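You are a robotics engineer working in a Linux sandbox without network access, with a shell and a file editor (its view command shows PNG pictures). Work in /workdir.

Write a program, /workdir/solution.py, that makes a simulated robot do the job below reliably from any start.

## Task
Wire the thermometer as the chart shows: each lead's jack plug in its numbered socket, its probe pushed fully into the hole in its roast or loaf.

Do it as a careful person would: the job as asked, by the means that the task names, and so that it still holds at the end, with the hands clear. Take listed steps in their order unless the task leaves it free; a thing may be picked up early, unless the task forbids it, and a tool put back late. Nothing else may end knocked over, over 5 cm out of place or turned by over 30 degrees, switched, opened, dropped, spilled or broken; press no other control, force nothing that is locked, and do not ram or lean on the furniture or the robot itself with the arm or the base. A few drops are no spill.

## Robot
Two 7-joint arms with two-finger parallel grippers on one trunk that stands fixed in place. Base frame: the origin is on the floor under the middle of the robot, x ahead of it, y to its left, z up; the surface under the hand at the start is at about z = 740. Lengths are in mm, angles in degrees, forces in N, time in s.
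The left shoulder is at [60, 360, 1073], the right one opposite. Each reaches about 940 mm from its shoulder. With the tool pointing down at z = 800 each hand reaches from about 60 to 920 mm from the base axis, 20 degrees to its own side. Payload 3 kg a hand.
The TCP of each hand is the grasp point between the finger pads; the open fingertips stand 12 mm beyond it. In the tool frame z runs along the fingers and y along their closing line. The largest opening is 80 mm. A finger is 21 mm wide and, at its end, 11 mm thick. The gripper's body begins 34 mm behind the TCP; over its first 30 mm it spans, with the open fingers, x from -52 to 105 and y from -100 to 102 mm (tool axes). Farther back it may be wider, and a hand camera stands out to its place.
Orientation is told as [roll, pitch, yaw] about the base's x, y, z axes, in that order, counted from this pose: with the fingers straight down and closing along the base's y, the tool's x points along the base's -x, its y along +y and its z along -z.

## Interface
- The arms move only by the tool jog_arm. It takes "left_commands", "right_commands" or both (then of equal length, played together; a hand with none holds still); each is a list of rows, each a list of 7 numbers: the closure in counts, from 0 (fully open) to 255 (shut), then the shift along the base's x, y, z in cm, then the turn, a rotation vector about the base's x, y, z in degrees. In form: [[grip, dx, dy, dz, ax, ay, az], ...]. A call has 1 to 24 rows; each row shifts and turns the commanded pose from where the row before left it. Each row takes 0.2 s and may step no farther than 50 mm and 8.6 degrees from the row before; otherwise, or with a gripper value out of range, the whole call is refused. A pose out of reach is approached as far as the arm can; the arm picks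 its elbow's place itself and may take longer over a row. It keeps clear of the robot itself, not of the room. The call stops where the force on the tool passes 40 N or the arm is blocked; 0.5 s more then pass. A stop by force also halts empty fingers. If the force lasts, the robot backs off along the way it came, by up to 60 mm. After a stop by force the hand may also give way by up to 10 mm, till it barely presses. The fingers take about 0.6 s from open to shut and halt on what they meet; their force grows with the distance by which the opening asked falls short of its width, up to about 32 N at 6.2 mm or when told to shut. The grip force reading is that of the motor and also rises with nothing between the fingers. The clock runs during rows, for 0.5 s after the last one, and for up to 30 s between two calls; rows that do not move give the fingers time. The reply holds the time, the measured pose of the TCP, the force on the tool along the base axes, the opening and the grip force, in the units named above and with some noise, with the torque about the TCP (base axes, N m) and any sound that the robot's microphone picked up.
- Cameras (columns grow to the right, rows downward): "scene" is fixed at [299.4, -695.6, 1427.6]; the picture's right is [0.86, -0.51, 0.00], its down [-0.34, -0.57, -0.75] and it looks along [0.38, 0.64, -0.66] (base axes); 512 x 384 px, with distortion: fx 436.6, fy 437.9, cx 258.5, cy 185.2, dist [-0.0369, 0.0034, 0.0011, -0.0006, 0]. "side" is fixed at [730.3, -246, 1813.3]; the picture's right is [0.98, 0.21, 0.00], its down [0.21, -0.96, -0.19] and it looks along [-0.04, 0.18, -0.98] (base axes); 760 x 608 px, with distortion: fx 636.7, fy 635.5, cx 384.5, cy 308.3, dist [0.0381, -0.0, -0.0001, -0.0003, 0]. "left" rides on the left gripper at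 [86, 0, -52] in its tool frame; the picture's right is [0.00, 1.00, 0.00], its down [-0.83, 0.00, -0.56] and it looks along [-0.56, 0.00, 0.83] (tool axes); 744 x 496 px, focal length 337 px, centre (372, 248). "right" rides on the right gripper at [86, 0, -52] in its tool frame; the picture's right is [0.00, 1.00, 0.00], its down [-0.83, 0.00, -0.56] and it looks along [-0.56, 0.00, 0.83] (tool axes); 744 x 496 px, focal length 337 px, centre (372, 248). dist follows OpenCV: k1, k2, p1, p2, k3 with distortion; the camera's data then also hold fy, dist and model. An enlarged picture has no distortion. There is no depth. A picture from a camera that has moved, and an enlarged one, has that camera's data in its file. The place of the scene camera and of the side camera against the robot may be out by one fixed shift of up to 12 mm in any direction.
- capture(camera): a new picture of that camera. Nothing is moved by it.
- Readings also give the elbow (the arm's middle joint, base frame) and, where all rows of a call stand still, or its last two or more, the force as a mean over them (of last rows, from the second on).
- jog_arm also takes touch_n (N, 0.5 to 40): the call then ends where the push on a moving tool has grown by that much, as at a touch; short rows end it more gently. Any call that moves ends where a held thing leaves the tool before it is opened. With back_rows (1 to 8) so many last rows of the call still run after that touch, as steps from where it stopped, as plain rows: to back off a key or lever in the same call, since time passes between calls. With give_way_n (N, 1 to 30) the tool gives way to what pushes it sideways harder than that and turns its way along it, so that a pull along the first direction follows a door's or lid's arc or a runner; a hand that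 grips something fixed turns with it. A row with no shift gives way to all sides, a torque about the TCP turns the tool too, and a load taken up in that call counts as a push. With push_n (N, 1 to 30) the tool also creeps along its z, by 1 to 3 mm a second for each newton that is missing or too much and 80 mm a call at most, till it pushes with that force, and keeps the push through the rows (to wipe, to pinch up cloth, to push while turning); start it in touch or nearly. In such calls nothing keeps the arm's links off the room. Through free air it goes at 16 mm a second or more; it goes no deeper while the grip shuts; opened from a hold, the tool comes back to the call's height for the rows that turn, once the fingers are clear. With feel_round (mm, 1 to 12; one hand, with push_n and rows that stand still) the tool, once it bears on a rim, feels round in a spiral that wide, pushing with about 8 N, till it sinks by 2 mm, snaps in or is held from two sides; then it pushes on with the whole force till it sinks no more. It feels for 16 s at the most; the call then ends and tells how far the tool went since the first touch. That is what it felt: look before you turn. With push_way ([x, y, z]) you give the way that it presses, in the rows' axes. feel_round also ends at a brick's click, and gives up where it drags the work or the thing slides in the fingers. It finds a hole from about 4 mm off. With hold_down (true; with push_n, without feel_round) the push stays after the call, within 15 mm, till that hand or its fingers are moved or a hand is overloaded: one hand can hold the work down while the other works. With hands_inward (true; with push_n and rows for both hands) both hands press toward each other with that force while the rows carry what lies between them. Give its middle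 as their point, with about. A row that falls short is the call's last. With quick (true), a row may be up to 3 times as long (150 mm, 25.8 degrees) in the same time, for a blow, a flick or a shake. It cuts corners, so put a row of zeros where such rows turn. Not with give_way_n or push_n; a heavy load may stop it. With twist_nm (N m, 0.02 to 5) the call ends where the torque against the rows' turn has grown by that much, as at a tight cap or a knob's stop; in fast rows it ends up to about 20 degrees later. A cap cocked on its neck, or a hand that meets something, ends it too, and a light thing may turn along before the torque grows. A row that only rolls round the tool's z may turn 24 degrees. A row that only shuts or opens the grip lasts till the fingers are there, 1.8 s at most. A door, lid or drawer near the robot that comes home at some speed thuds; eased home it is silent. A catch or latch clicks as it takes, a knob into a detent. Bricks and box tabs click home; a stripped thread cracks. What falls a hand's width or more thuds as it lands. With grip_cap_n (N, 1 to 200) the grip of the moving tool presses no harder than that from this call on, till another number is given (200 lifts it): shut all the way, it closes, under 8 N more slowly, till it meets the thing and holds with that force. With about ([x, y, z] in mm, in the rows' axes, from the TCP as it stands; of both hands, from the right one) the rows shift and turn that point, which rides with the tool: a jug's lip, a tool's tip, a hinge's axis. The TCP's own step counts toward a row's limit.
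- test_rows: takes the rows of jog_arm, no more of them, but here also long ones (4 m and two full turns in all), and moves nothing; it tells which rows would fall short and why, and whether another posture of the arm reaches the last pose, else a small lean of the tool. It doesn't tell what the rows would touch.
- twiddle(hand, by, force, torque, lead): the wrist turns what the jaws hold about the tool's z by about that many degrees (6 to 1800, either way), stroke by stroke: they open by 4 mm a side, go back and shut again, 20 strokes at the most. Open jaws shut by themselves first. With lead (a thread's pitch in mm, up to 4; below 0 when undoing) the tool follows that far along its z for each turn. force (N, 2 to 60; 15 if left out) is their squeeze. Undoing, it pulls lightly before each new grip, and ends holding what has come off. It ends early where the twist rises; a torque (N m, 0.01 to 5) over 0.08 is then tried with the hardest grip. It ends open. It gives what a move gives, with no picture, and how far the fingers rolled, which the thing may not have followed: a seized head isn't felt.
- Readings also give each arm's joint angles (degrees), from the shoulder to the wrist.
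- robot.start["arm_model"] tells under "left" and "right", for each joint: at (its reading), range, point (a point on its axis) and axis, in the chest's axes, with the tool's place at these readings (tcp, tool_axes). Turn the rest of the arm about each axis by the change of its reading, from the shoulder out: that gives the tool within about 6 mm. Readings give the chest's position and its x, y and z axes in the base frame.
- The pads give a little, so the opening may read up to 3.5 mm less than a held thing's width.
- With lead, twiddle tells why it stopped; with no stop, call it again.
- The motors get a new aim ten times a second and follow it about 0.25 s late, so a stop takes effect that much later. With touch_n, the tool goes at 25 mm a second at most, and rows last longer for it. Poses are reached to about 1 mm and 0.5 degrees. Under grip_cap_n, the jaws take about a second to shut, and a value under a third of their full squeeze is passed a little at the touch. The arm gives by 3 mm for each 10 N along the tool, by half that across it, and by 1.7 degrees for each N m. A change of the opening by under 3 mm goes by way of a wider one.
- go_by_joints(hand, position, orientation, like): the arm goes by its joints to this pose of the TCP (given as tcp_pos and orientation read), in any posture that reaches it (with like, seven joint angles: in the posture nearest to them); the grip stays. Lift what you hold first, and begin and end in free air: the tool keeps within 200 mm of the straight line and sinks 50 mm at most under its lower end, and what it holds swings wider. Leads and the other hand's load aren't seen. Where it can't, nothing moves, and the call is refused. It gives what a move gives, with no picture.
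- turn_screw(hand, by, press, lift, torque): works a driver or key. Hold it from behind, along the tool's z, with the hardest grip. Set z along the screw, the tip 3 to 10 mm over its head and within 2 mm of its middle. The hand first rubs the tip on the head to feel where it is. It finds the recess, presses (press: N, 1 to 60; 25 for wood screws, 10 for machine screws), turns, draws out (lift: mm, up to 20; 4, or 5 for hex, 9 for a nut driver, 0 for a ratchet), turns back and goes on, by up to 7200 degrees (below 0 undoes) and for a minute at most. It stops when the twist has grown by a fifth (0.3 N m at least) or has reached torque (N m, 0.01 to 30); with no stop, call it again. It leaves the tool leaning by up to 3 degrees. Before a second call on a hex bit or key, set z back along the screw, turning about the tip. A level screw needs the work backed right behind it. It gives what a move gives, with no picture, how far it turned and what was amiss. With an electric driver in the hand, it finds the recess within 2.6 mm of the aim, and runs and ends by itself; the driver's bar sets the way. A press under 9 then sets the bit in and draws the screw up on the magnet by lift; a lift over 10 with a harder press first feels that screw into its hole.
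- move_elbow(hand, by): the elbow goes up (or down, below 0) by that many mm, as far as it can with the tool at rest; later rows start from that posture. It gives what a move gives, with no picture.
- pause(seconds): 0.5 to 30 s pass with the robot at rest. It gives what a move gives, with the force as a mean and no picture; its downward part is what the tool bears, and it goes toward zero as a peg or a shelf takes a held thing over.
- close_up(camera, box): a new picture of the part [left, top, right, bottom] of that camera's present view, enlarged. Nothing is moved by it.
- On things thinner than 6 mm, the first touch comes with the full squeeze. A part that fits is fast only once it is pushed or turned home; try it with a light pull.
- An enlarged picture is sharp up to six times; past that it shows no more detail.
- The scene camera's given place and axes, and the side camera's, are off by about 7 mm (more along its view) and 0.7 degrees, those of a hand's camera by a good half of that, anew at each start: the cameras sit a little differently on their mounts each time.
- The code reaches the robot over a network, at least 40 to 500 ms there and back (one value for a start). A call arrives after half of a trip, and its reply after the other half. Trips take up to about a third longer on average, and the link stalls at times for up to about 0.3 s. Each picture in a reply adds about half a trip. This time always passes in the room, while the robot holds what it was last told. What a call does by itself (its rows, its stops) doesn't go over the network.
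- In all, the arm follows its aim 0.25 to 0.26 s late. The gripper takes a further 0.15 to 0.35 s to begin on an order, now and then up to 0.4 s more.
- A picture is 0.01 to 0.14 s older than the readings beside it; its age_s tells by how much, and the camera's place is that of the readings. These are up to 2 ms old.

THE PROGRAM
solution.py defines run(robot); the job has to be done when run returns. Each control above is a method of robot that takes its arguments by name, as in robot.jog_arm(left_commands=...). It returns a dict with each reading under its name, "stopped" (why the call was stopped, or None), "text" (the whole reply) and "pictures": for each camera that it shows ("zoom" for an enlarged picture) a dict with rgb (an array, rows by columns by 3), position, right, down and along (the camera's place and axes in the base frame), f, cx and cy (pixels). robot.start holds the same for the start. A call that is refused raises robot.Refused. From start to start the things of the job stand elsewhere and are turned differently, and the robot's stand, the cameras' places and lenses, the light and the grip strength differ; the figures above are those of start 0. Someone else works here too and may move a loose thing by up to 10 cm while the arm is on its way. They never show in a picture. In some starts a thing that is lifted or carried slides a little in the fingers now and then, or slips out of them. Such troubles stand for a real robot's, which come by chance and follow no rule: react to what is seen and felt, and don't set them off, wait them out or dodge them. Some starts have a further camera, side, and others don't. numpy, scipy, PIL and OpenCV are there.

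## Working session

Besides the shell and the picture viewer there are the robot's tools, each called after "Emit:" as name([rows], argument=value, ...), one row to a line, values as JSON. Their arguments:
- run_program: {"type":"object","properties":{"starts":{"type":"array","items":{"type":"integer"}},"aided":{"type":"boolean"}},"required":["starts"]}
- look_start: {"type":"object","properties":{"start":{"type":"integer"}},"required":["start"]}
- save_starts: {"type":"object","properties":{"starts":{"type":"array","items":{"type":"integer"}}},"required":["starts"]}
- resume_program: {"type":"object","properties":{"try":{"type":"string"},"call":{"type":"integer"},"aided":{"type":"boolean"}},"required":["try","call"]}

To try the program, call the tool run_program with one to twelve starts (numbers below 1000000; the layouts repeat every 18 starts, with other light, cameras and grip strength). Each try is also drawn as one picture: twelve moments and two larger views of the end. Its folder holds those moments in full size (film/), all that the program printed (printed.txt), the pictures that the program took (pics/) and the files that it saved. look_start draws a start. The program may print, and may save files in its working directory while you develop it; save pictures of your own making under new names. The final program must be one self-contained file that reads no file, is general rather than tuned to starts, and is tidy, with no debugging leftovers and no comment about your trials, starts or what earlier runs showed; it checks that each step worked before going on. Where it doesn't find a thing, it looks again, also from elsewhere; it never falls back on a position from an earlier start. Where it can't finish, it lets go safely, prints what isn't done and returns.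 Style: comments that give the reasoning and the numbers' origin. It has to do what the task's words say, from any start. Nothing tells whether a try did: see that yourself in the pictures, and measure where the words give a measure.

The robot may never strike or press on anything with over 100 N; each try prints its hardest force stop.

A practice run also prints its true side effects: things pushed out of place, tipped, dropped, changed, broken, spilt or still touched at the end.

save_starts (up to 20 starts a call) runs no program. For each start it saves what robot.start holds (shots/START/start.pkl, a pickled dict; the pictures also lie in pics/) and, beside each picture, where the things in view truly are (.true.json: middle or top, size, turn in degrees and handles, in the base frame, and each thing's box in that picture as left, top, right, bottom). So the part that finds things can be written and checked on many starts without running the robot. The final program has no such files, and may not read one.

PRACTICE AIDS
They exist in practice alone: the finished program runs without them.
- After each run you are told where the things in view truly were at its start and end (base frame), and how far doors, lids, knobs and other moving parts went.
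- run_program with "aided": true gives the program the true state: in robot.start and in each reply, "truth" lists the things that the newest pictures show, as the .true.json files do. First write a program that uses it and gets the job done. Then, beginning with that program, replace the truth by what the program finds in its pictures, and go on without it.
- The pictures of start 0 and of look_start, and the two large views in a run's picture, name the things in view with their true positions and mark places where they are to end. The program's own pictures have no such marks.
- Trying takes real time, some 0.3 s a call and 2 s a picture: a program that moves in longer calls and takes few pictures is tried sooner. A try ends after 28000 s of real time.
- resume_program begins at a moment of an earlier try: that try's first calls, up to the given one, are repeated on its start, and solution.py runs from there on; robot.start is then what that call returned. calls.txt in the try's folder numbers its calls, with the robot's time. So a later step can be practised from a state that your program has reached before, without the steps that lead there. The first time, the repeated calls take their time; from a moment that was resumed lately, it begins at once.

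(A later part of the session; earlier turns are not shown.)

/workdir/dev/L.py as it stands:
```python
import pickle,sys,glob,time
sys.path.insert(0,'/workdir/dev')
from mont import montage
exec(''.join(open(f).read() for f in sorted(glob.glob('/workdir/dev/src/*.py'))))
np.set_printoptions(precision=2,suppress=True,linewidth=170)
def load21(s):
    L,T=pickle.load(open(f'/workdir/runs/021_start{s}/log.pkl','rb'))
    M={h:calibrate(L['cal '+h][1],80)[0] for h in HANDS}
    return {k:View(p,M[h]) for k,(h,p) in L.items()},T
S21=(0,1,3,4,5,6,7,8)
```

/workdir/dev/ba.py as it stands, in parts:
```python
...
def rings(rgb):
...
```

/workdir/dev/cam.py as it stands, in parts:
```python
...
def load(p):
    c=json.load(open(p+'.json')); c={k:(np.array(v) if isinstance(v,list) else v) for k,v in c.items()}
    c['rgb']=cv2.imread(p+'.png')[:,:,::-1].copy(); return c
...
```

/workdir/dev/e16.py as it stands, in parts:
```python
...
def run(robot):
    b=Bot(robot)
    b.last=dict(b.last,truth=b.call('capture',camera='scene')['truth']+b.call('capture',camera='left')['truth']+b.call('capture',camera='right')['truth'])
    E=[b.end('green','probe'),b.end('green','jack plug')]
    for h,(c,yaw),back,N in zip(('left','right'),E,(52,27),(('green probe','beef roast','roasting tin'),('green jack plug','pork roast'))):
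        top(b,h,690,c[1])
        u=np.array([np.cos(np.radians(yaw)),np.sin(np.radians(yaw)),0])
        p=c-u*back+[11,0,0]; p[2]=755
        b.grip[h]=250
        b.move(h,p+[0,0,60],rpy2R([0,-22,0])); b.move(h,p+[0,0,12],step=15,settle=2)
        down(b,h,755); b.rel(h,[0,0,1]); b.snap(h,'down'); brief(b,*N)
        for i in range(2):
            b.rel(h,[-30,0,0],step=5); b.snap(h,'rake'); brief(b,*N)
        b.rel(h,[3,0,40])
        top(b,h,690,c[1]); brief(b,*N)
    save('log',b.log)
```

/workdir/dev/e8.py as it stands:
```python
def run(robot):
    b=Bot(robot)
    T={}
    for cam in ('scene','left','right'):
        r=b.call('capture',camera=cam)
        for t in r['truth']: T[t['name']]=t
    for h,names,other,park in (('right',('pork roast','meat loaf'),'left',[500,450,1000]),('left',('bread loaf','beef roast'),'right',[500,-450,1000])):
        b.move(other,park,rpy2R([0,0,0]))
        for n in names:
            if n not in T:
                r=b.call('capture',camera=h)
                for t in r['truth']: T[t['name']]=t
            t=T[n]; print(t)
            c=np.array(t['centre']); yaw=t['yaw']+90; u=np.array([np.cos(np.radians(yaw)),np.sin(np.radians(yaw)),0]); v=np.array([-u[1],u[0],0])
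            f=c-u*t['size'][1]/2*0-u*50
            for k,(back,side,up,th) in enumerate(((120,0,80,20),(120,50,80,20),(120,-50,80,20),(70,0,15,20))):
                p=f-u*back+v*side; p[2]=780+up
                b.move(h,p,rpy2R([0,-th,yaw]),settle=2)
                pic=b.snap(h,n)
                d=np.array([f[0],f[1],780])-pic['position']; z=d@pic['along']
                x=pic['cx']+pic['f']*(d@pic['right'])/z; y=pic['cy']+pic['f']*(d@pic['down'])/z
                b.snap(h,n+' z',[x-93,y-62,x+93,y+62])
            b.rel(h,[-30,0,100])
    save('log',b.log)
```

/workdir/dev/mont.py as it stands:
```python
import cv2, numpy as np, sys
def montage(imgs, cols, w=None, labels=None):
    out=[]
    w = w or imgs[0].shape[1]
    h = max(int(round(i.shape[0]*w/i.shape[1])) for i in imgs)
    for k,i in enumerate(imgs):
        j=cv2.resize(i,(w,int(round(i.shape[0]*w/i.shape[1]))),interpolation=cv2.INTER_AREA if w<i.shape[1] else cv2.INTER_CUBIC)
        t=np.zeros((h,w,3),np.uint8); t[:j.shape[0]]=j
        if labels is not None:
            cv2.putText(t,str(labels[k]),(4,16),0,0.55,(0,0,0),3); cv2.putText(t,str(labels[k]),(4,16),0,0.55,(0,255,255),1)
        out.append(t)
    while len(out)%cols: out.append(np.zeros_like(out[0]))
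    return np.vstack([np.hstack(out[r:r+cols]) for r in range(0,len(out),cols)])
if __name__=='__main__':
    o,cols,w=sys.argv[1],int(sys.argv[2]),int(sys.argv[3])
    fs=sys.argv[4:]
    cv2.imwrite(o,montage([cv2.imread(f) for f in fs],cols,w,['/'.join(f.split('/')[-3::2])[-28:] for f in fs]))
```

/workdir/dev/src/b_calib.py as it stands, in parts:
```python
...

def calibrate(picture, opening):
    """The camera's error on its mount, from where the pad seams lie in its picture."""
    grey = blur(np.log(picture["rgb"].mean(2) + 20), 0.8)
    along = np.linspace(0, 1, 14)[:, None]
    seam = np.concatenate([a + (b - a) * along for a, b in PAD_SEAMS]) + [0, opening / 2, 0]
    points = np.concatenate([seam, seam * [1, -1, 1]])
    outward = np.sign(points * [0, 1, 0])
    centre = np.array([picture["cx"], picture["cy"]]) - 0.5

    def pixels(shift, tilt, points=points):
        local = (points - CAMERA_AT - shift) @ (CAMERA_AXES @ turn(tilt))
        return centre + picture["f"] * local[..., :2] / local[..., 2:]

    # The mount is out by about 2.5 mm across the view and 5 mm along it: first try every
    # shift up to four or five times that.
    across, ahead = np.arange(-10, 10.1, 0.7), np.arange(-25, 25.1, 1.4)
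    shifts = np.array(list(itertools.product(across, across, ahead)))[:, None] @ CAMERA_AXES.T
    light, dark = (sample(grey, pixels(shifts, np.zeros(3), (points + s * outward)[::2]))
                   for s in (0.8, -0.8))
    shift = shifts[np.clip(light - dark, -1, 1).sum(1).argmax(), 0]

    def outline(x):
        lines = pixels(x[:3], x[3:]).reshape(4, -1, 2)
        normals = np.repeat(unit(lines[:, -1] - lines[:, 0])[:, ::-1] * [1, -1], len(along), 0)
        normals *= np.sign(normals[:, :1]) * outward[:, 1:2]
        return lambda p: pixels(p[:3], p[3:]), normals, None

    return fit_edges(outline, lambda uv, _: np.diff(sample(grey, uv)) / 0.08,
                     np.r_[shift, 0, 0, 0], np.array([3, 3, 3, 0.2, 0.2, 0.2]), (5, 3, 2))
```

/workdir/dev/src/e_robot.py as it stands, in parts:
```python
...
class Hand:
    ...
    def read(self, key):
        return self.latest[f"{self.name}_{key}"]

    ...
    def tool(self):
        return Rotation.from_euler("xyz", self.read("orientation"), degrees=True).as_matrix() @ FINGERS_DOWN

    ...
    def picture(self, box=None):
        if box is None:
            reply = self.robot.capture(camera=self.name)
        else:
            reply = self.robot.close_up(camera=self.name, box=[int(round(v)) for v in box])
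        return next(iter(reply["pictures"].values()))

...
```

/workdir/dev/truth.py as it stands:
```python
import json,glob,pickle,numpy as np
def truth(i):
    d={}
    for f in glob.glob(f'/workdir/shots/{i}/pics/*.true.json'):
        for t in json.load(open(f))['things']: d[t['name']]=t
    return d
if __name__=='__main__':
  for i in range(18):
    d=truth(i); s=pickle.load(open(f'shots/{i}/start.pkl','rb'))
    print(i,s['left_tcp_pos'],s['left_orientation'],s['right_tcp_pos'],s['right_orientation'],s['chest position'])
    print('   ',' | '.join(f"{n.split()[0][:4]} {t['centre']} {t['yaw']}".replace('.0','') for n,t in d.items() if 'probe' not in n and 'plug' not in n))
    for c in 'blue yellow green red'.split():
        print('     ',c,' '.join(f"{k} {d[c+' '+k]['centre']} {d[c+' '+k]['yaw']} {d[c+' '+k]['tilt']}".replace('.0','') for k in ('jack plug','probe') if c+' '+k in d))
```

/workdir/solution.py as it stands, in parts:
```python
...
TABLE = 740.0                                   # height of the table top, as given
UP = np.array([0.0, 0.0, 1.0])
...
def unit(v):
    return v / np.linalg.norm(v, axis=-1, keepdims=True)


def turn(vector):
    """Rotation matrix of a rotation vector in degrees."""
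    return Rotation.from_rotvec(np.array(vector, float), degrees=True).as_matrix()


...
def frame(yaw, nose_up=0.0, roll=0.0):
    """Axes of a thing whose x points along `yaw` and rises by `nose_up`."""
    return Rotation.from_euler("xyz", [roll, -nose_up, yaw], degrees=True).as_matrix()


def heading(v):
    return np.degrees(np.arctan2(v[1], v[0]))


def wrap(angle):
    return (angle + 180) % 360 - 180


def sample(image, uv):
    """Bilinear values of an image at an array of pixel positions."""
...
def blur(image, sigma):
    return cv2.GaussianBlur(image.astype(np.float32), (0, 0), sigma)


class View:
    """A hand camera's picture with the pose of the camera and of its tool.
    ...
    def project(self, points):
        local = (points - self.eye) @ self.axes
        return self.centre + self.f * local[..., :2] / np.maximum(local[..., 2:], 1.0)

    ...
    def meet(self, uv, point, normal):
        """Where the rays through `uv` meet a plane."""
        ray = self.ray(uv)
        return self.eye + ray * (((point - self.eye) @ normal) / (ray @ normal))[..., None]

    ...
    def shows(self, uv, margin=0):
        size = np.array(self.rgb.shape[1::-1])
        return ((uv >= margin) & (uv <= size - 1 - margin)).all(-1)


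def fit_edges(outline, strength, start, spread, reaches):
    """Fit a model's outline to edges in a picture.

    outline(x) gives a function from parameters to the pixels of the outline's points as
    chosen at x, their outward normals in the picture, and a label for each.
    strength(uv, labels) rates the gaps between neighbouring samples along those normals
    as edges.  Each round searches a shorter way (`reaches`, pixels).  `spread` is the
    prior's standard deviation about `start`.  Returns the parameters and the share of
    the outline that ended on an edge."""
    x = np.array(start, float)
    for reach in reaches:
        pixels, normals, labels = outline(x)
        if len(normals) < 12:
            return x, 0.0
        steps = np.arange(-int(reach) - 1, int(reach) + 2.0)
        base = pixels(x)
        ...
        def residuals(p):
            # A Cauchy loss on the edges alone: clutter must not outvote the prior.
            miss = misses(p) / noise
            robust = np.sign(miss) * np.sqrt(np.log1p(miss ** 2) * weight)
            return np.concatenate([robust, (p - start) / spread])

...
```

View /workdir/view/a.png

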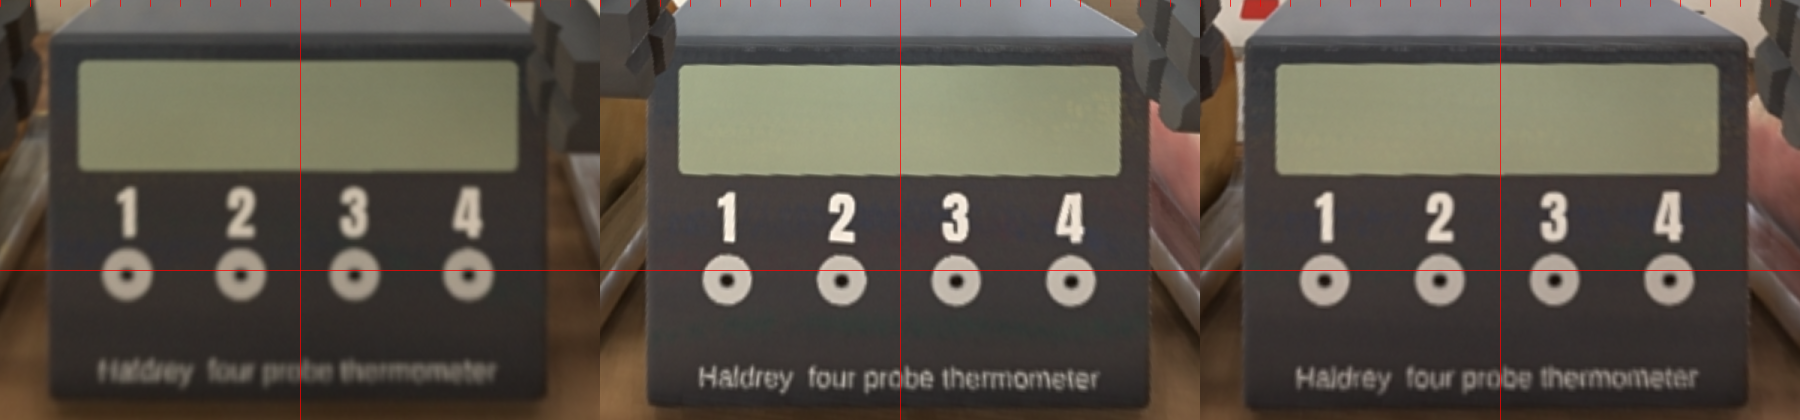

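```bash
cd /workdir && python3 - <<'E'
s=open('dev/src/a_geom.py').read()
s=s.replace("def fit_edges(outline, strength, start, spread, reaches):","def fit_edges(outline, strength, start, spread, reaches):")
s=s.replace("prior's standard deviation about `start`.","prior's standard deviation about zero.").replace("(p - start) / spread","p / spread")
open('dev/src/a_geom.py','w').write(s)
s=open('dev/src/b_calib.py').read()
s=s.replace("np.array([3, 3, 3, 0.2, 0.2, 0.2])","np.array([5, 5, 5, 0.2, 0.2, 0.2])")
s=s.replace('''

def calibrate(''','''# A finger as two convex pieces, the tip and the link that flares out to the hand.
FINGER = [np.array([[x, y, z] for x in (-9.3, 9.3) for y, z in piece]) for piece in (
    [(-0.3, -5.5), (-0.3, 12.6), (13.6, 12.6), (14.6, -5.5)],
    [(7.2, -4), (17, -4), (37, -34), (20, -34)])]


def fill_hull(mask, uv):
    cv2.fillConvexPoly(mask, cv2.convexHull(np.clip(uv, -9999, 9999).round().astype(np.int32)), 1)


def finger_mask(view, opening):
    """The pixels that the hand's own fingers cover."""
    mask = np.zeros(view.rgb.shape[:2], np.uint8)
    for piece, side in itertools.product(FINGER, (1, -1)):
        points = (piece + [0, opening / 2, 0]) * [1, side, 1]
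        fill_hull(mask, view.project(view.tcp + points @ view.tool.T))
    return mask


def calibrate(''',1)
open('dev/src/b_calib.py','w').write(s)
E
cat > dev/src/c_fix.py <<'E'


# ------------------------------------------------------------------------------- colours

COLOURS = ("blue", "yellow", "green", "red")

# (log red/green, log blue/green) of each food's cut face, and of its icon on the chart.
# Such ratios hardly change with the brightness; the colour cast shifts them by under 0.1.
FOOD_FACES = {"pork roast": (0.50, -0.10), "meat loaf": (0.43, -0.40),
              "bread loaf": (0.25, -0.62), "beef roast": (0.95, -0.05)}
FOOD_ICONS = {"pork roast": (0.28, -0.08), "meat loaf": (0.42, -0.45),
              "bread loaf": (0.22, -0.62), "beef roast": (0.95, -0.05)}


def ratios(rgb):
    log = np.log(np.asarray(rgb, np.float32) + 10)      # the offset tames noise in the dark
    return log[..., 0] - log[..., 1], log[..., 2] - log[..., 1]


def tint(rgb, colour):
    """How surely each pixel has a lead's colour, 0 to 1.

    In the two ratios the wood lies near (0.3, -0.3), blue at (-0.4, 0.5), yellow at
    (0.1, -0.9), green at (-0.65, -0.45) and red at (0.95, -0.1); each ramp lies between
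    the colour and both wood and grey."""
    a, b = ratios(rgb)
    if colour == "blue":
        ramp = (np.minimum(b, 0.6 * (b - a)) - 0.13) / 0.15
    elif colour == "yellow":
        ramp = (-b - np.maximum(1.3 * a, -3 * a) - 0.2) / 0.2
    elif colour == "green":
        ramp = (np.minimum(-a, 0.1 - b) - 0.08) / 0.18
    else:
        ramp = (np.minimum(a + 0.9 * b, a - 0.1) - 0.2) / 0.22
    return np.clip(ramp, 0, 1)


def name_foods(colours, prototypes):
    """Give each of up to four colours its own food; also the worst mismatch."""
    cost = np.linalg.norm(np.column_stack(ratios(colours))[:, None] - list(prototypes.values()), axis=2)
    rows, columns = linear_sum_assignment(cost ** 2)
    return [list(prototypes)[c] for c in columns], cost[rows, columns].max()


# ----------------------------------------------------------------------------- the chart

def read_chart(view):
    """[(colour, food)] for sockets 1 to 4, or None.

    The chart's rows are numbered from the top.  Each draws a lead in its colour on white
    paper, with the food's icon just beyond the probe's end."""
    # The camera's "down" is the room's up, so the picture is turned round to be upright.
    rgb = view.rgb[::-1, ::-1]
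    a, b = ratios(blur(rgb, 1.0))
    paper = np.hypot(a, b) < 0.3
    drawings = []
    for colour in COLOURS:
        mask = (tint(rgb, colour) > 0.5).astype(np.uint8)
        count, labels, boxes, _ = cv2.connectedComponentsWithStats(mask)
        found = []
        for k in range(1, count):
            if boxes[k, 2] < 50 or boxes[k, 2] < 2.5 * boxes[k, 3]:
                continue
            points = np.argwhere(labels == k)[:, ::-1].astype(float)
            along = np.linalg.svd(points - points.mean(0), full_matrices=False)[2][0]
            along *= np.sign(along[0])
            span = (points - points.mean(0)) @ along
            middle = points.mean(0) + along * (span.max() + span.min()) / 2
            axes = np.ptp(span) * np.array([along, [-along[1], along[0]]])
            beside = middle + np.array([[s, t] for s in (-0.42, 0.42) for t in (-0.12, 0.12)]) @ axes
            if sample(paper.astype(np.float32), beside).mean() > 0.6:
                found.append((middle, axes))
        drawings.append(found)

    def disorder(rows):
        """The four drawings are alike in length and evenly stacked."""
        middles = np.array(sorted((m for m, _ in rows), key=lambda m: m[1]))
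        lengths = np.array([np.linalg.norm(axes[0]) for _, axes in rows])
        return (np.ptp(lengths) + np.ptp(np.diff(middles, axis=0), axis=0).sum()) / lengths.mean()

    rows = min(itertools.product(*drawings), key=disorder, default=None)
    if rows is None or disorder(rows) > 0.6:
        return None
    # The icon's lower half has the colour of the food's inside; it lies 0.82 lengths
    # from the drawing's middle.
    patch = np.array([[0.82 + s, t] for s in np.linspace(-0.12, 0.12, 13) for t in (0.03, 0.05, 0.07)])
    icons = [np.median(sample(np.ascontiguousarray(rgb), m + patch @ axes), 0) for m, axes in rows]
    foods, mismatch = name_foods(icons, FOOD_ICONS)
    if mismatch > 0.4:
        return None
    return [(COLOURS[k], foods[k]) for k in np.argsort([m[1] for m, _ in rows])]


# --------------------------------------------------------------------- sockets and holes

SOCKET_HEIGHT, HOLE_HEIGHT = TABLE + 47, TABLE + 44.5   # both measured by triangulation
SOCKET_OFFSETS = np.array([57.0, 19.0, -19.0, -57.0])   # sockets 1 to 4, to the left
RING_RADIUS = 8.2                                       # the light ring round a socket
HOLE_RADIUS = 2.3                                       # the dark of a food's hole
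HOLE_SPACING = 140.0                                    # between the two foods of a tin


class Target:
    """A socket or a hole: its mouth and the heading into it."""

    def __init__(self, at, yaw):
        self.at, self.yaw = np.array(at, float), float(yaw)

    @property
    def axes(self):
        return frame(self.yaw)


def fit_circles(view, target, offsets, radius, light_inside, spread, reach, hidden=None):
    """Refine a target from circles on its upright face, `offsets` to the left of it.

    `spread`: how far it may be out (ahead, left, up, heading); `reach`: mm to search."""
    grey = blur(np.log(view.rgb.max(2) + 20.0), 0.8)
    angles = np.linspace(0, 2 * np.pi, 36, endpoint=False)
    spokes = np.tile(np.column_stack([0 * angles, np.cos(angles), np.sin(angles)]), (len(offsets), 1))
    centres = np.repeat(np.outer(offsets, [0, 1, 0]), len(angles), 0)
    sign = -1 if light_inside else 1

    def moved(x):
        return Target(target.at + target.axes @ x[:3], target.yaw + x[3])

    def pixels(x, radius, keep=slice(None)):
        there = moved(x)
        return view.project(there.at + (centres + radius * spokes)[keep] @ there.axes.T)

    def in_sight(uv):
        return view.shows(uv, 3) & (True if hidden is None else sample(hidden, uv) == 0)

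    # Slide the pattern over the picture first: the edge fit only finds its way from near by.
    scale = view.scale(target.at)
    steps = np.arange(-reach, reach + 0.1, 0.5)
    slides = np.array(list(itertools.product([0], steps, steps)))
    shifts = (view.project(target.at + slides @ target.axes.T) - view.project(target.at))[:, None]
    inner, outer = (pixels(np.zeros(4), radius + d) + shifts for d in (-0.3 * radius, 0.3 * radius))
    contrast = np.clip(sign * (sample(grey, outer) - sample(grey, inner)), -0.5, 0.5)
    slide = slides[(contrast * (in_sight(inner) & in_sight(outer))).sum(1).argmax()]

    def outline(x):
        keep = in_sight(pixels(x, radius - 0.5)) & in_sight(pixels(x, radius + 0.5))
        normals = unit(pixels(x, radius + 0.5, keep) - pixels(x, radius, keep))
        return lambda p: pixels(p, radius, keep), normals, None

    x, quality = fit_edges(outline, lambda uv, _: sign * np.diff(sample(grey, uv)) / 0.08, np.r_[slide, 0],
                           np.array(spread, float), [max(2, k * scale) for k in (1.2, 0.7, 0.4)])
    return moved(x), quality


def find_thermometer(view, opening):
    """The middle of the row of sockets, or None.

    The face's pattern (four light rings under a light display, on a dark case) is tried at
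    every place and heading within the arms' reach; the best is refined on the rings."""
    ring = [(y + dy, dz) for y in SOCKET_OFFSETS for dy, dz in ((5, 0), (-5, 0), (0, 5), (0, -5))]
    light = ring + [(y, z) for y in (-66, -22, 22, 66) for z in (39, 62)]
    dark = [(y, z) for y in (-76, -38, 0, 38, 76) for z in (0, 18)] + [(y, -15) for y in SOCKET_OFFSETS]
    dark += [(y, 50) for y in (-79, 79)] + [(y, 74) for y in (-50, 0, 50)]
    pattern = np.array([(0, y, z) for y, z in light + dark], float)
    grey = blur(np.log(view.rgb.min(2) + 20.0), 1.0)
    grey[finger_mask(view, opening) > 0] = np.median(grey)
    places = np.array(list(itertools.product(np.arange(620, 900, 4.0), view.eye[1] + np.arange(-320, 320, 3.0),
                                             [SOCKET_HEIGHT])), np.float32)
    best, found = 0.35, None        # the rings are over twice as bright as the case
    for yaw in range(-30, 31, 5):
        values = sample(grey, view.project(places[:, None] + pattern @ frame(yaw).T))
        # The darkest light points against the lightest dark ones, allowing a few hidden.
        score = (np.percentile(values[:, :len(light)], 20, axis=1)
                 - np.percentile(values[:, len(light):], 80, axis=1))
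        score += 0.3 * (values[:, :len(light)].mean(1) - values[:, len(light):].mean(1))
        if score.max() > best:
            best, found = score.max(), Target(places[score.argmax()], yaw)
    if found is None:
        return None
    found, quality = fit_circles(view, found, SOCKET_OFFSETS, RING_RADIUS, True, (8, 8, 1.5, 8), 2)
    return found if quality > 0.35 else None


def find_holes(view):
    """[(place, colour of the face)] of the dark spots on evenly coloured food."""
    grey = np.log(view.rgb.max(2) + 10.0)
    size = HOLE_RADIUS * view.f / np.hypot(230, view.eye[2] - HOLE_HEIGHT)
    spots = blur(grey, 1.6 * size) - blur(grey, 0.6 * size)
    peaks = np.argwhere((spots > 0.1) & (spots == cv2.dilate(spots, np.ones((9, 9)))))[:, ::-1]
    angles = np.linspace(0, 2 * np.pi, 16, endpoint=False)
    circle = np.column_stack([0 * angles, np.cos(angles), np.sin(angles)])
    holes = []
    for uv in peaks:
        at = view.meet(uv, UP * HOLE_HEIGHT, UP)
        if not view.eye[0] + 100 < at[0] < 920:
            continue
        around = sample(view.rgb, view.project(at + np.concatenate([6 * circle, 10 * circle])))
        colour = np.median(around, 0)
        level = np.log(around.max(1) + 10.0)
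        if np.ptp(level) < 0.4 and level.min() - grey[uv[1], uv[0]] > 0.25 and ratios(colour)[0] > 0.12:
            hole, quality = fit_circles(view, Target(at, 0), [0], HOLE_RADIUS, False, (9, 9, 0.05, 0.1), 1)
            if quality > 0.6:
                holes.append((hole.at, colour))
    return holes


def pair_holes(holes):
    """The two holes of one tin as [(target, colour)], or None.  Both foods stand with
    their cut faces in one plane, so the line between the holes gives the heading."""
    def misfit(pair):
        across = pair[0][0] - pair[1][0]
        return abs(np.linalg.norm(across) - HOLE_SPACING) + 1000 * (across[1] < 0.7 * HOLE_SPACING)

    pair = min(itertools.permutations(holes, 2), key=misfit, default=None)
    if pair is None or misfit(pair) > 15:
        return None
    yaw = heading(pair[0][0] - pair[1][0]) - 90
    return [(Target(at, yaw), colour) for at, colour in pair]
E
cat > /tmp/t6.py <<'E'
exec(open('dev/L.py').read())
from truth import truth
Ls={'pork roast':165,'meat loaf':170,'bread loaf':175,'beef roast':160}
for s in S21:
    V,T=load21(s); T={**truth(s),**truth(s+18),**T}; t=T['grey thermometer']; F=frame(t['yaw']+90); O=np.array(t['centre'])-50*F[:,0]; O[2]=788
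    t0=time.time(); o=[]
    for k in ('therm','first left','first right'):
        f=find_thermometer(V[k],80); o.append(None if f is None else np.r_[f.at-O,f.yaw-t['yaw']-90].round(1))
    print(s,*o,round(time.time()-t0,1))
    for k in ('tin left','tinz left','tin right','tinz right'):
        hs=find_holes(V[k]); p=pair_holes(hs); o=[]
        if p:
            names,mm=name_foods([c for _,c in p],FOOD_FACES)
            for n,(g,c) in zip(names,p):
                if n in T:
                    y=T[n]['yaw']+90; H=np.array(T[n]['centre'])-Ls[n]/2*frame(y)[:,0]; o.append(f"{n[:4]} {np.r_[(g.at-H)[:2],g.yaw-y].round(1)} {np.round(ratios(c),2)}")
        print('   ',k,len(hs),*o)
    print('   ',read_chart(V['chart']))
E
python3 /tmp/t6.py
```

```text
0 [-0.4  0.8 -1.1 -0.1] [ 0.5  0.7 -1.1 -0.7] [0.4 0.5 0.2 0.3] 3.3
    tin left 2 beef [ 0.9 -0.5 -0.1] [ 0.91 -0.24] brea [ 0.6  0.3 -0.1] [ 0.3 -0.6]
    tinz left 2 beef [ 1.8  0.4 -0.6] [ 0.92 -0.2 ] brea [ 0.4  0.4 -0.6] [ 0.3  -0.61]
    tin right 2 pork [ 0.2 -0.8  0.3] [ 0.45 -0.19] meat [ 0.7 -1.4  0.3] [ 0.4  -0.38]
    tinz right 2 pork [ 0.4 -1.4 -0.1] [ 0.46 -0.19] meat [ 0.  -0.7 -0.1] [ 0.39 -0.44]
    None
1 [-1.1  0.5 -2.6 -0.3] [ 0.7  1.1 -1.6  1.1] [ 1.1  0.8 -0.1  0.4] 3.2
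    tin left 3 beef [-3.2 -1.5 -0. ] [ 0.89 -0.18] brea [-4.1 -0.  -0. ] [ 0.28 -0.55]
    tinz left 3 beef [-3.2 -1.5 -0. ] [ 0.89 -0.17] brea [-4.2  0.1 -0. ] [ 0.28 -0.56]
    tin right 3 pork [0.4 0.1 0.3] [ 0.35 -0.14] meat [ 0.4 -0.3  0.3] [ 0.38 -0.37]
    tinz right 2 pork [ 0.3 -0.   0.2] [ 0.44 -0.14] meat [ 0.3 -0.3  0.2] [ 0.38 -0.37]
    None
3 [-0.5 -0.3 -1.   0.2] [-1.2 -0.8 -1.3 -0.2] [-4.  -0.4  0.3  0. ] 3.5
    tin left 3 beef [-2.5 -1.9 -0.5] [ 0.95 -0.19] brea [-2.6  0.  -0.5] [ 0.31 -0.59]
    tinz left 2 beef [-2.9 -2.1 -0.4] [ 0.94 -0.21] brea [-2.6  0.1 -0.4] [ 0.31 -0.59]
    tin right 3 pork [-0.7  0.4  0.9] [ 0.48 -0.17] meat [0.5 0.4 0.9] [ 0.43 -0.43]
    tinz right 2 pork [-1.   0.4  0.6] [ 0.49 -0.18] meat [-0.4  1.   0.6] [ 0.44 -0.42]
    None
4 [-1.3  1.9 -0.6 -0.5] [-0.6  1.4 -0.9 -0.7] None 2.9
    tin left 2 beef [-2.   1.2 -0.2] [ 0.89 -0.23] brea [-2.4  1.7 -0.2] [ 0.28 -0.59]
    tinz left 2 beef [-2.1  1.2 -0.2] [ 0.9  -0.22] brea [-2.5  1.7 -0.2] [ 0.28 -0.6 ]
    tin right 2 pork [-0.9 -0.3  0.9] [ 0.45 -0.14] meat [-0.3 -0.7  0.9] [ 0.4 -0.4]
    tinz right 2 pork [-1.1 -0.4  0.6] [ 0.46 -0.14] meat [-1.1 -0.1  0.6] [ 0.4  -0.41]
    None
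5 [ 0.5  1.9 -1.4  0.2] [ 2.5  1.5 -2.2  0.5] [ 2.8 -0.3  0.7 -0.3] 3.0
    tin left 2 beef [-1.4  0.1  0.3] [ 0.9 -0.2] brea [-1.1  1.9  0.3] [ 0.27 -0.58]
    tinz left 2 beef [-1.3  0.2  0.2] [ 0.91 -0.18] brea [-1.   1.9  0.2] [ 0.27 -0.58]
    tin right 2 pork [ 2.6 -1.2  0.3] [ 0.52 -0.18] meat [ 2.1 -0.7  0.3] [ 0.45 -0.44]
    tinz right 2 pork [ 2.7 -1.1  0.2] [ 0.53 -0.19] meat [ 2.  -0.7  0.2] [ 0.46 -0.45]
    [('blue', 'pork roast'), ('yellow', 'bread loaf'), ('green', 'beef roast'), ('red', 'meat loaf')]
6 [-0.8 -0.9 -1.8 -0.3] [-1.4  0.3  0.1 -0.9] [ 1.4 -0.9 -1.9 -1.3] 3.0
    tin left 2 beef [-0.9 -0.4 -0.5] [ 0.78 -0.15] brea [-1.5 -0.1 -0.5] [ 0.24 -0.51]
    tinz left 2 beef [-1.  -0.4 -0.5] [ 0.79 -0.17] brea [-1.6  0.  -0.5] [ 0.23 -0.51]
    tin right 2 pork [ 0.5 -0.9  0. ] [ 0.48 -0.18] meat [-0.1 -0.2  0. ] [ 0.38 -0.35]
    tinz right 2 pork [ 0.4 -1.   0. ] [ 0.48 -0.2 ] meat [-0.2 -0.2  0. ] [ 0.38 -0.36]
    None
7 [-0.8  0.7 -0.4 -0.1] [ 0.  -0.7 -0.7 -0.1] [-0.8  0.9  0.8  0.2] 3.1
    tin left 4 beef [-0.6  0.6 -0.7] [ 0.84 -0.13] brea [-0.8  0.7 -0.7] [ 0.26 -0.46]
    tinz left 2 beef [-0.7  0.7 -0.6] [ 0.83 -0.12] brea [-0.8  0.7 -0.6] [ 0.26 -0.47]
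    tin right 2 pork [-0.9  0.1  0.4] [ 0.5  -0.16] meat [-0.4  1.4  0.4] [ 0.42 -0.34]
    tinz right 2 pork [-1.   0.   0.3] [ 0.51 -0.17] meat [-0.5  1.4  0.3] [ 0.41 -0.35]
    None
8 [-2.1  1.1 -2.   0.2] [ 2.   2.6 -3.6  0.6] [-0.1  0.9  0.5  0.1] 3.0
    tin left 2 beef [-2.6  0.6 -0.1] [ 0.95 -0.22] brea [-2.1  2.2 -0.1] [ 0.3  -0.56]
    tinz left 2 beef [-2.8  0.8 -0.2] [ 0.96 -0.22] brea [-2.4  2.5 -0.2] [ 0.31 -0.55]
    tin right 2 pork [1.3 0.6 0.1] [ 0.48 -0.14] meat [1.6 0.3 0.1] [ 0.43 -0.38]
    tinz right 2 pork [1.2 0.4 0. ] [ 0.47 -0.14] meat [ 1.4 -0.5  0. ] [ 0.41 -0.4 ]
    None
```

```bash
cd /workdir && python3 - <<'E'
s=open('dev/src/c_fix.py').read()
a=s.index("def read_chart"); b=s.index("# --------------------------------------------------------------------- sockets and holes")
s=s[:a]+'''def read_chart(view):
    """[(colour, food)] for sockets 1 to 4, or None.

    The chart's rows are numbered from the top.  Each draws a lead on white paper as two
    blocks of its colour joined by a thin line, with the food's icon beyond the second."""
    # The camera's "down" is the room's up, so the picture is turned round to be upright.
    rgb = np.ascontiguousarray(view.rgb[::-1, ::-1])
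    paper = (np.hypot(*ratios(rgb)) < 0.33).astype(np.float32)
    drawings = []
    for colour in COLOURS:
        mask = cv2.morphologyEx((tint(rgb, colour) > 0.6).astype(np.uint8), cv2.MORPH_OPEN, np.ones((7, 3)))
        _, _, boxes, middles = cv2.connectedComponentsWithStats(mask)
        blocks = [(middle, box[2]) for box, middle in zip(boxes[1:], middles[1:])
                  if box[4] > 0.6 * box[2] * box[3]
                  and sample(paper, middle + [[0, 0.5 * box[3] + 3], [0, -0.5 * box[3] - 3]]).min() > 0.5]
        drawings.append([(a, b - a) for (a, width), (b, other) in itertools.permutations(blocks, 2)
                         if 0.5 < width / other < 2 and 2.5 * width < b[0] - a[0] < 9 * width
                         and abs(b[1] - a[1]) < 0.25 * (b[0] - a[0])][:12])

    def disorder(rows):
        """The four drawings are alike and evenly stacked."""
        starts, spans = np.array(sorted(rows, key=lambda row: row[0][1])).transpose(1, 0, 2)
        return (np.ptp(spans, axis=0) + np.ptp(np.diff(starts, axis=0), axis=0)).sum() / spans[0, 0]

    rows = min(itertools.product(*drawings), key=disorder, default=None)
    if rows is None or disorder(rows) > 0.6:
        return None
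    # The icon's lower half has the colour of the food's inside; its middle lies about
    # half the blocks' spacing beyond the second block.
    patch = np.array(list(itertools.product(np.linspace(1.38, 1.66, 15), (0.04, 0.07, 0.1))))
    icons = [np.median(sample(rgb, start + patch @ [span, [-span[1], span[0]]]), 0) for start, span in rows]
    foods, mismatch = name_foods(icons, FOOD_ICONS)
    if mismatch > 0.45:
        return None
    return [(COLOURS[k], foods[k]) for k in np.argsort([start[1] for start, _ in rows])]


'''+s[b:]
s=s.replace('''FOOD_FACES = {"pork roast": (0.50, -0.10), "meat loaf": (0.43, -0.40),
              "bread loaf": (0.25, -0.62), "beef roast": (0.95, -0.05)}''','''FOOD_FACES = {"pork roast": (0.48, -0.16), "meat loaf": (0.41, -0.39),
              "bread loaf": (0.28, -0.56), "beef roast": (0.89, -0.19)}''')
open('dev/src/c_fix.py','w').write(s)
E
cat > /tmp/t6.py <<'E'
exec(open('dev/L.py').read())
nf=name_foods
def name_foods(c,p):
    print('   ',np.column_stack(ratios(c)).ravel()); return nf(c,p)
for s in S21:
    V,T=load21(s); v=V['chart']
    v.rgb=cv2.resize(v.rgb[20:316,150:594],(744,496),interpolation=cv2.INTER_CUBIC)
    print(s,read_chart(v))
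E
python3 /tmp/t6.py
```

```text
    [ 0.36 -0.15  0.24 -0.56  0.21 -0.14  0.39 -0.4 ]
0 None
    [ 0.35 -0.08  0.22 -0.55  0.24 -0.09  0.37 -0.37]
1 None
    [ 0.38 -0.09  0.26 -0.54  0.22 -0.11  0.41 -0.41]
3 None
    [ 0.37 -0.13  0.25 -0.6   0.32 -0.14  0.38 -0.41]
4 None
    [ 0.37 -0.13  0.24 -0.62  0.32 -0.12  0.37 -0.47]
5 None
    [ 0.32 -0.06  0.21 -0.51  0.2  -0.05  0.33 -0.3 ]
6 None
    [ 0.28 -0.01  0.19 -0.46  0.16 -0.03  0.31 -0.23]
7 None
    [ 0.37 -0.1   0.26 -0.55  0.33 -0.09  0.39 -0.39]
8 None
```

```bash
cd /workdir && python3 - <<'E'
s=open('dev/src/c_fix.py').read()
s=s.replace('''    patch = np.array(list(itertools.product(np.linspace(1.38, 1.66, 15), (0.04, 0.07, 0.1))))
    icons = [np.median(sample(rgb, start + patch @ [span, [-span[1], span[0]]]), 0) for start, span in rows]
''','''    patch = np.array(list(itertools.product(np.linspace(1.35, 1.7, 41), (0.04, 0.07, 0.1))))
    icons = [np.percentile(sample(rgb, start + patch @ [span, [-span[1], span[0]]]), 20, axis=0)
             for start, span in rows]       # the darker pixels: white strings cross one icon
''')
s=s.replace('''FOOD_ICONS = {"pork roast": (0.28, -0.08), "meat loaf": (0.42, -0.45),
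              "bread loaf": (0.22, -0.62), "beef roast": (0.95, -0.05)}''','''FOOD_ICONS = {"pork roast": (0.35, -0.09), "meat loaf": (0.38, -0.39),
              "bread loaf": (0.24, -0.56), "beef roast": (0.85, -0.1)}''')
open('dev/src/c_fix.py','w').write(s)
E
python3 /tmp/t6.py | cut -c1-120
```

```text
    [ 0.37 -0.14  0.25 -0.61  0.65 -0.18  0.37 -0.41]
0 [('blue', 'pork roast'), ('yellow', 'bread loaf'), ('green', 'beef roast'), ('red', 'meat loaf')]
    [ 0.35 -0.08  0.22 -0.56  0.95 -0.13  0.37 -0.39]
1 [('blue', 'pork roast'), ('yellow', 'bread loaf'), ('green', 'beef roast'), ('red', 'meat loaf')]
    [ 0.38 -0.08  0.27 -0.57  0.97 -0.16  0.41 -0.41]
3 [('blue', 'pork roast'), ('yellow', 'bread loaf'), ('green', 'beef roast'), ('red', 'meat loaf')]
    [ 0.37 -0.13  0.25 -0.61  0.94 -0.19  0.37 -0.42]
4 [('blue', 'pork roast'), ('yellow', 'bread loaf'), ('green', 'beef roast'), ('red', 'meat loaf')]
    [ 0.37 -0.13  0.24 -0.63  0.96 -0.2   0.38 -0.45]
5 [('blue', 'pork roast'), ('yellow', 'bread loaf'), ('green', 'beef roast'), ('red', 'meat loaf')]
    [ 0.33 -0.06  0.22 -0.52  0.79 -0.06  0.34 -0.29]
6 [('blue', 'pork roast'), ('yellow', 'bread loaf'), ('green', 'beef roast'), ('red', 'meat loaf')]
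    [ 0.3  -0.01  0.2  -0.47  0.82 -0.03  0.31 -0.24]
7 [('blue', 'pork roast'), ('yellow', 'bread loaf'), ('green', 'beef roast'), ('red', 'meat loaf')]
    [ 0.37 -0.1   0.26 -0.55  0.89 -0.13  0.39 -0.36]
8 [('blue', 'pork roast'), ('yellow', 'bread loaf'), ('green', 'beef roast'), ('red', 'meat loaf')]
```

```bash
cd /workdir && cat > dev/src/d_ends.py <<'E'


# ------------------------------------------------------------------- the ends of a lead

class Shape:
    """A lead's end: an eight-sided coloured body with a metal point ahead and a black boot
    behind.  The sizes were measured in the pictures."""

    def __init__(self, name, body, radius, point, boot_radii):
        self.name, self.body, self.radius, self.point = name, body, radius, point

        def rings(sides, *sections):
            angles = np.arange(sides) * 2 * np.pi / sides
            return np.array([(x, r * np.cos(a), r * np.sin(a)) for x, r in sections for a in angles])

        # Corners about the body's middle, x toward the point.
        self.corners = rings(8, (-body / 2, radius), (body / 2, radius))
        self.boot = rings(16, (-body / 2, boot_radii[0]), (-body / 2 - 8, boot_radii[1]))
        self.lying = TABLE + radius - 0.4       # height of the axis on the table


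PLUG = Shape("plug", body=28, radius=6.4, point=14, boot_radii=(4.2, 2.6))
PROBE = Shape("probe", body=44, radius=7.4, point=48, boot_radii=(4.8, 2.6))


class End:
    """A plug or a probe at a pose: `at` is the middle of its body."""

    def __init__(self, colour, shape, at, axes):
        self.colour, self.shape, self.at, self.axes = colour, shape, np.array(at, float), axes

    def __str__(self):
        return f"{self.colour} {self.shape.name}"

    @property
    def way(self):
        return self.axes[:, 0]

    @property
    def yaw(self):
        return heading(self.way)

    @property
    def nose_up(self):
        return np.degrees(np.arcsin(self.way[2]))

    @property
    def tip(self):
        return self.at + self.way * (self.shape.body / 2 + self.shape.point)

    def place(self, local):
        return self.at + local @ self.axes.T

    def posed(self, at, axes):
        return End(self.colour, self.shape, at, axes)

    def out_of(self, origin, axes):
        """A pose told in a frame (the tool's), now told in the base frame."""
        return self.posed(origin + axes @ self.at, axes @ self.axes)

    def into(self, origin, axes):
        return self.posed((self.at - origin) @ axes, axes.T @ self.axes)


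def blackness(rgb):
    return np.clip((115 - rgb.max(2).astype(np.float32)) / 50, 0, 1)


def fit_end(view, end, spread, reach, hidden):
    """Fit the outlines of an end's body and boot to a picture.

    `spread`: how far `end` may be out (ahead, left, up in mm; heading, nose up in degrees);
    `reach`: mm to search across the line of sight.  Returns the end and the fit's quality."""
    scale = view.scale(end.at)
    coloured = blur(tint(view.rgb, end.colour), 0.7)
    black = blur(blackness(view.rgb), 0.7) * (1 - coloured)
    layers = np.dstack([coloured, black])
    shades = blur(np.log(view.rgb + 20.0), 0.7)
    level = frame(end.yaw)

    def moved(x):
        rotation = turn(UP * x[3]) @ turn(-level[:, 1] * x[4])
        return end.posed(end.at + level @ x[:3], rotation @ end.axes @ turn([x[5], 0, 0]))

    def silhouette(x):
        """Points of both outlines in the end's own frame, with normals and the part's number."""
        there, parts = moved(x), []
        for label, corners in enumerate((end.shape.corners, end.shape.boot)):
            uv = view.project(there.place(corners)).astype(np.float32)
            hull = cv2.convexHull(uv, returnPoints=False)[:, 0]
            for a, b in zip(hull, np.roll(hull, -1)):
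                side = uv[b] - uv[a]
                count = int(np.linalg.norm(side) / scale + 0.5)     # a point to the mm
                for share in (np.arange(count) + 0.5) / max(count, 1):
                    parts.append(np.r_[corners[a] + share * (corners[b] - corners[a]), side[1], -side[0], label])
        parts = np.array(parts)
        points, normals, labels = parts[:, :3], unit(parts[:, 3:5]), parts[:, 5].astype(int)
        uv = view.project(there.place(points))
        # The nearer part covers the other's outline, and the cable covers both.
        boot_nearer = (view.eye - there.place(end.shape.boot[0])) @ there.way < 0
        cable = np.array([(x - end.shape.body / 2, y, z) for x in (-7, -18) for y in (-2, 2) for z in (-2, 2)])
        keep = np.ones(len(uv), bool)
        for cover, covered in ((end.shape.boot, labels == 0), (cable, labels >= 0)) if boot_nearer else (
                (end.shape.corners, labels == 1), (cable, labels == 1)):
            hull = cv2.convexHull(view.project(there.place(cover)).astype(np.float32))
            keep &= ~covered | [cv2.pointPolygonTest(hull, (float(u), float(v)), False) < 0 for u, v in uv]
        return points[keep], normals[keep], labels[keep]

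    def in_sight(uv):
        return view.shows(uv, 2) & (sample(hidden, uv) == 0)

    def pick(values, labels):
        """Each outline point's own layer: colour for the body, black for the boot."""
        return np.where(labels == 0, values[..., 0], values[..., 1])

    # Slide the outline over the picture first: the edge fit only finds its way from near by.
    points, normals, labels = silhouette(np.zeros(6))
    sight = unit(end.at - view.eye)
    across = unit(np.cross(sight, view.axes[:, 1]))
    steps = np.linspace(-reach, reach, 2 * int(min(reach / 0.5, 30)) + 1)
    slides = np.array(list(itertools.product(steps, steps))) @ [across, np.cross(sight, across)]
    uv = view.project(end.place(points) + slides[:, None])
    inner, outer = (uv + normals * max(1.5, scale) * s for s in (-1, 1))
    fill = pick(sample(layers, inner), labels) * in_sight(inner)
    spill = pick(sample(layers, outer), labels) * in_sight(outer)
    start = np.r_[slides[((fill - spill) @ np.where(labels == 0, 1, 0.5)).argmax()] @ level, 0, 0, 0]

    def outline(x):
        points, normals, labels = silhouette(x)
        keep = in_sight(view.project(moved(x).place(points)) + normals * 0.4 * scale)
        return lambda p: view.project(moved(p).place(points[keep])), normals[keep], labels[keep]

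    def strength(uv, labels):
        """A change of shade counts where the part's colour ends."""
        layer = pick(sample(layers, uv), labels[:, None])
        layer = np.pad(layer, ((0, 0), (2, 2)), mode="edge")
        change = np.linalg.norm(np.diff(sample(shades, uv), axis=1), axis=2)
        return np.clip(layer[:, :-5] - layer[:, 5:], 0, 1) * change / 0.1

    reaches = [max(2.0, k * scale) for k in (2.0, 1.5, 1.0, 0.7, 0.4, 0.4)]
    x, quality = fit_edges(outline, strength, start, np.r_[spread, 20.0], reaches)
    return moved(x), quality
E
cat > /tmp/t7.py <<'E'
exec(open('dev/L.py').read())
M=pickle.load(open('dev/mounts.pkl','rb'))
CASES={13:('blue',PLUG),5:('red',PLUG),11:('red',PLUG),6:('yellow',PLUG),0:('yellow',PLUG),2:('blue',PROBE)}
def draw(v,e,hid=None):
    im=v.rgb[:,:,::-1].copy()
    if hid is not None:
        cs,_=cv2.findContours(hid,cv2.RETR_LIST,cv2.CHAIN_APPROX_NONE); cv2.drawContours(im,cs,-1,(255,0,255),1)
    for c in (e.shape.corners,e.shape.boot):
        h=cv2.convexHull((v.project(e.place(c))*16).astype(np.int32)); cv2.polylines(im,[h],True,(255,255,0),1,cv2.LINE_AA,4)
    cv2.circle(im,tuple(v.project(e.tip).round().astype(int)),3,(255,255,255),-1)
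    return im
o=[]
for s,(col,sh) in CASES.items():
    L=pickle.load(open(f'runs/020_start{s}/log.pkl','rb'))
    for i in (0,2,4):
        l=L[i]; v=View(l['pic'],M[s,l['h']]); T={t['name']:t for t in l['truth']}; t=T.get(col+(' jack plug' if sh is PLUG else ' probe'))
        if t is None: continue
        yaw=heading(v.tool[:,1])-90; A=frame(yaw); cen=np.array(t['centre']); mid=cen-A[:,0]*(3 if sh is PLUG else 20)
        hid=finger_mask(v,l['w']); res=[]
        for k in range(3):
            rng=np.random.default_rng(k); e=End(col,sh,mid+A@(rng.normal(size=3)*[3,1,2]),frame(yaw+rng.normal()*2,rng.normal()*4))
            t0=time.time(); f,q=fit_end(v,e,(6,3,4,4,8),6,hid); res.append(np.r_[(f.at-mid)@A,wrap(f.yaw-yaw),f.nose_up-(t['tilt']-90),q])
        print(s,l['tag'],*[r.round(1) for r in res],round(time.time()-t0,2)); o.append(draw(v,f,hid))
cv2.imwrite('view/a.png',montage(o[:6]+o[-3:],3,620))
E
python3 /tmp/t7.py
```

```text
13 above [ 1.3  0.2 -1.3  1.   0.4  0.8] [ 1.1  0.2 -1.2  0.9  0.3  0.8] [ 0.9  0.2 -1.1  0.9  0.3  0.8] 0.16
13 grip [ 4.7  0.7 -1.4 -0.9  1.1  0.9] [ 4.7  0.7 -1.4 -0.9  1.1  0.9] [-1.5  1.7 -5.4 -5.6  2.3  0.2] 0.16
13 carry [ 2.7  0.5 -1.9 -0.5  1.3  1. ] [ 2.8  0.5 -1.9 -0.5  1.3  1. ] [ 2.8  0.5 -1.9 -0.5  1.3  1. ] 0.18
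5 above [ 0.3  1.  -0.8  1.3  0.2  0.7] [ 0.4  1.  -0.8  1.3  0.2  0.7] [ 0.3  1.  -0.8  1.3  0.2  0.7] 0.16
5 grip [ 5.7 -0.5 -0.9  0.1  0.3  0.8] [ 5.8 -0.5 -0.9  0.2  0.3  0.8] [ 5.7 -0.7 -1.  -0.8  0.   0.8] 0.15
5 carry [ 3.1  1.9 -2.3  1.   0.9  1. ] [ 3.1  1.9 -2.3  1.   0.9  1. ] [ 3.1  1.9 -2.3  1.   0.9  1. ] 0.15
11 above [ 2.2 -0.8 -1.7 -2.2  0.3  0.8] [ 2.1 -0.8 -1.7 -2.2  0.2  0.8] [ 2.2 -0.8 -1.7 -2.1  0.2  0.8] 0.14
11 grip [ 5.2 -0.7 -2.  -0.3  1.   0.8] [ 5.2 -0.7 -2.  -0.4  1.   0.8] [ 5.1 -0.7 -2.  -0.5  0.9  0.8] 0.13
11 carry [ 3.7  0.6 -1.2  0.6  1.3  0.9] [ 3.7  0.6 -1.2  0.5  1.3  0.9] [ 3.7  0.6 -1.2  0.6  1.3  0.9] 0.15
6 above [-1.4 -1.2  0.  -1.5  0.3  0.9] [-1.3 -1.2  0.  -1.5  0.3  0.9] [-1.3 -1.2  0.  -1.6  0.3  0.9] 0.14
6 grip [ 2.9 -1.6 -1.4 -0.5  1.2  1. ] [ 3.  -1.6 -1.4 -0.5  1.2  1. ] [ 3.  -1.6 -1.5 -0.5  1.2  1. ] 0.14
6 carry [ 2.9 -0.4 -2.  -1.   1.   1. ] [ 2.9 -0.4 -2.  -1.   1.   1. ] [ 3.  -0.4 -2.  -0.9  1.   1. ] 0.12
0 above [-2.9 -0.1  0.9  1.2  0.1  0.9] [-2.8 -0.1  0.9  1.2  0.1  0.9] [-2.8 -0.1  0.9  1.1  0.1  0.9] 0.14
0 grip [ 3.7  0.5 -1.6  0.4  1.2  0.9] [ 3.7  0.5 -1.6  0.5  1.2  0.8] [ 3.8  0.5 -1.6  0.5  1.2  0.8] 0.16
0 carry [ 4.6  0.7 -2.3 -0.1  1.4  1. ] [ 4.7  0.6 -2.3 -0.2  1.4  0.9] [ 4.7  0.6 -2.3 -0.2  1.4  0.9] 0.14
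2 above [-1.  -0.  -1.2  0.1  0.2  0.8] [-0.9 -0.  -1.2  0.   0.   0.8] [-1.  -0.  -1.2  0.   0.1  0.8] 0.13
2 grip [ 7.1  0.6 -2.5  0.2  1.8  0.5] [ 7.1  0.6 -2.5  0.2  1.7  0.5] [ 7.1  0.6 -2.5  0.1  1.7  0.5] 0.15
2 carry [ 7.9  1.5 -4.  -0.7  2.7  0.6] [ 7.3  1.6 -3.8 -1.   2.5  0.6] [ 7.4  1.6 -3.8 -0.9  2.5  0.6] 0.16
```

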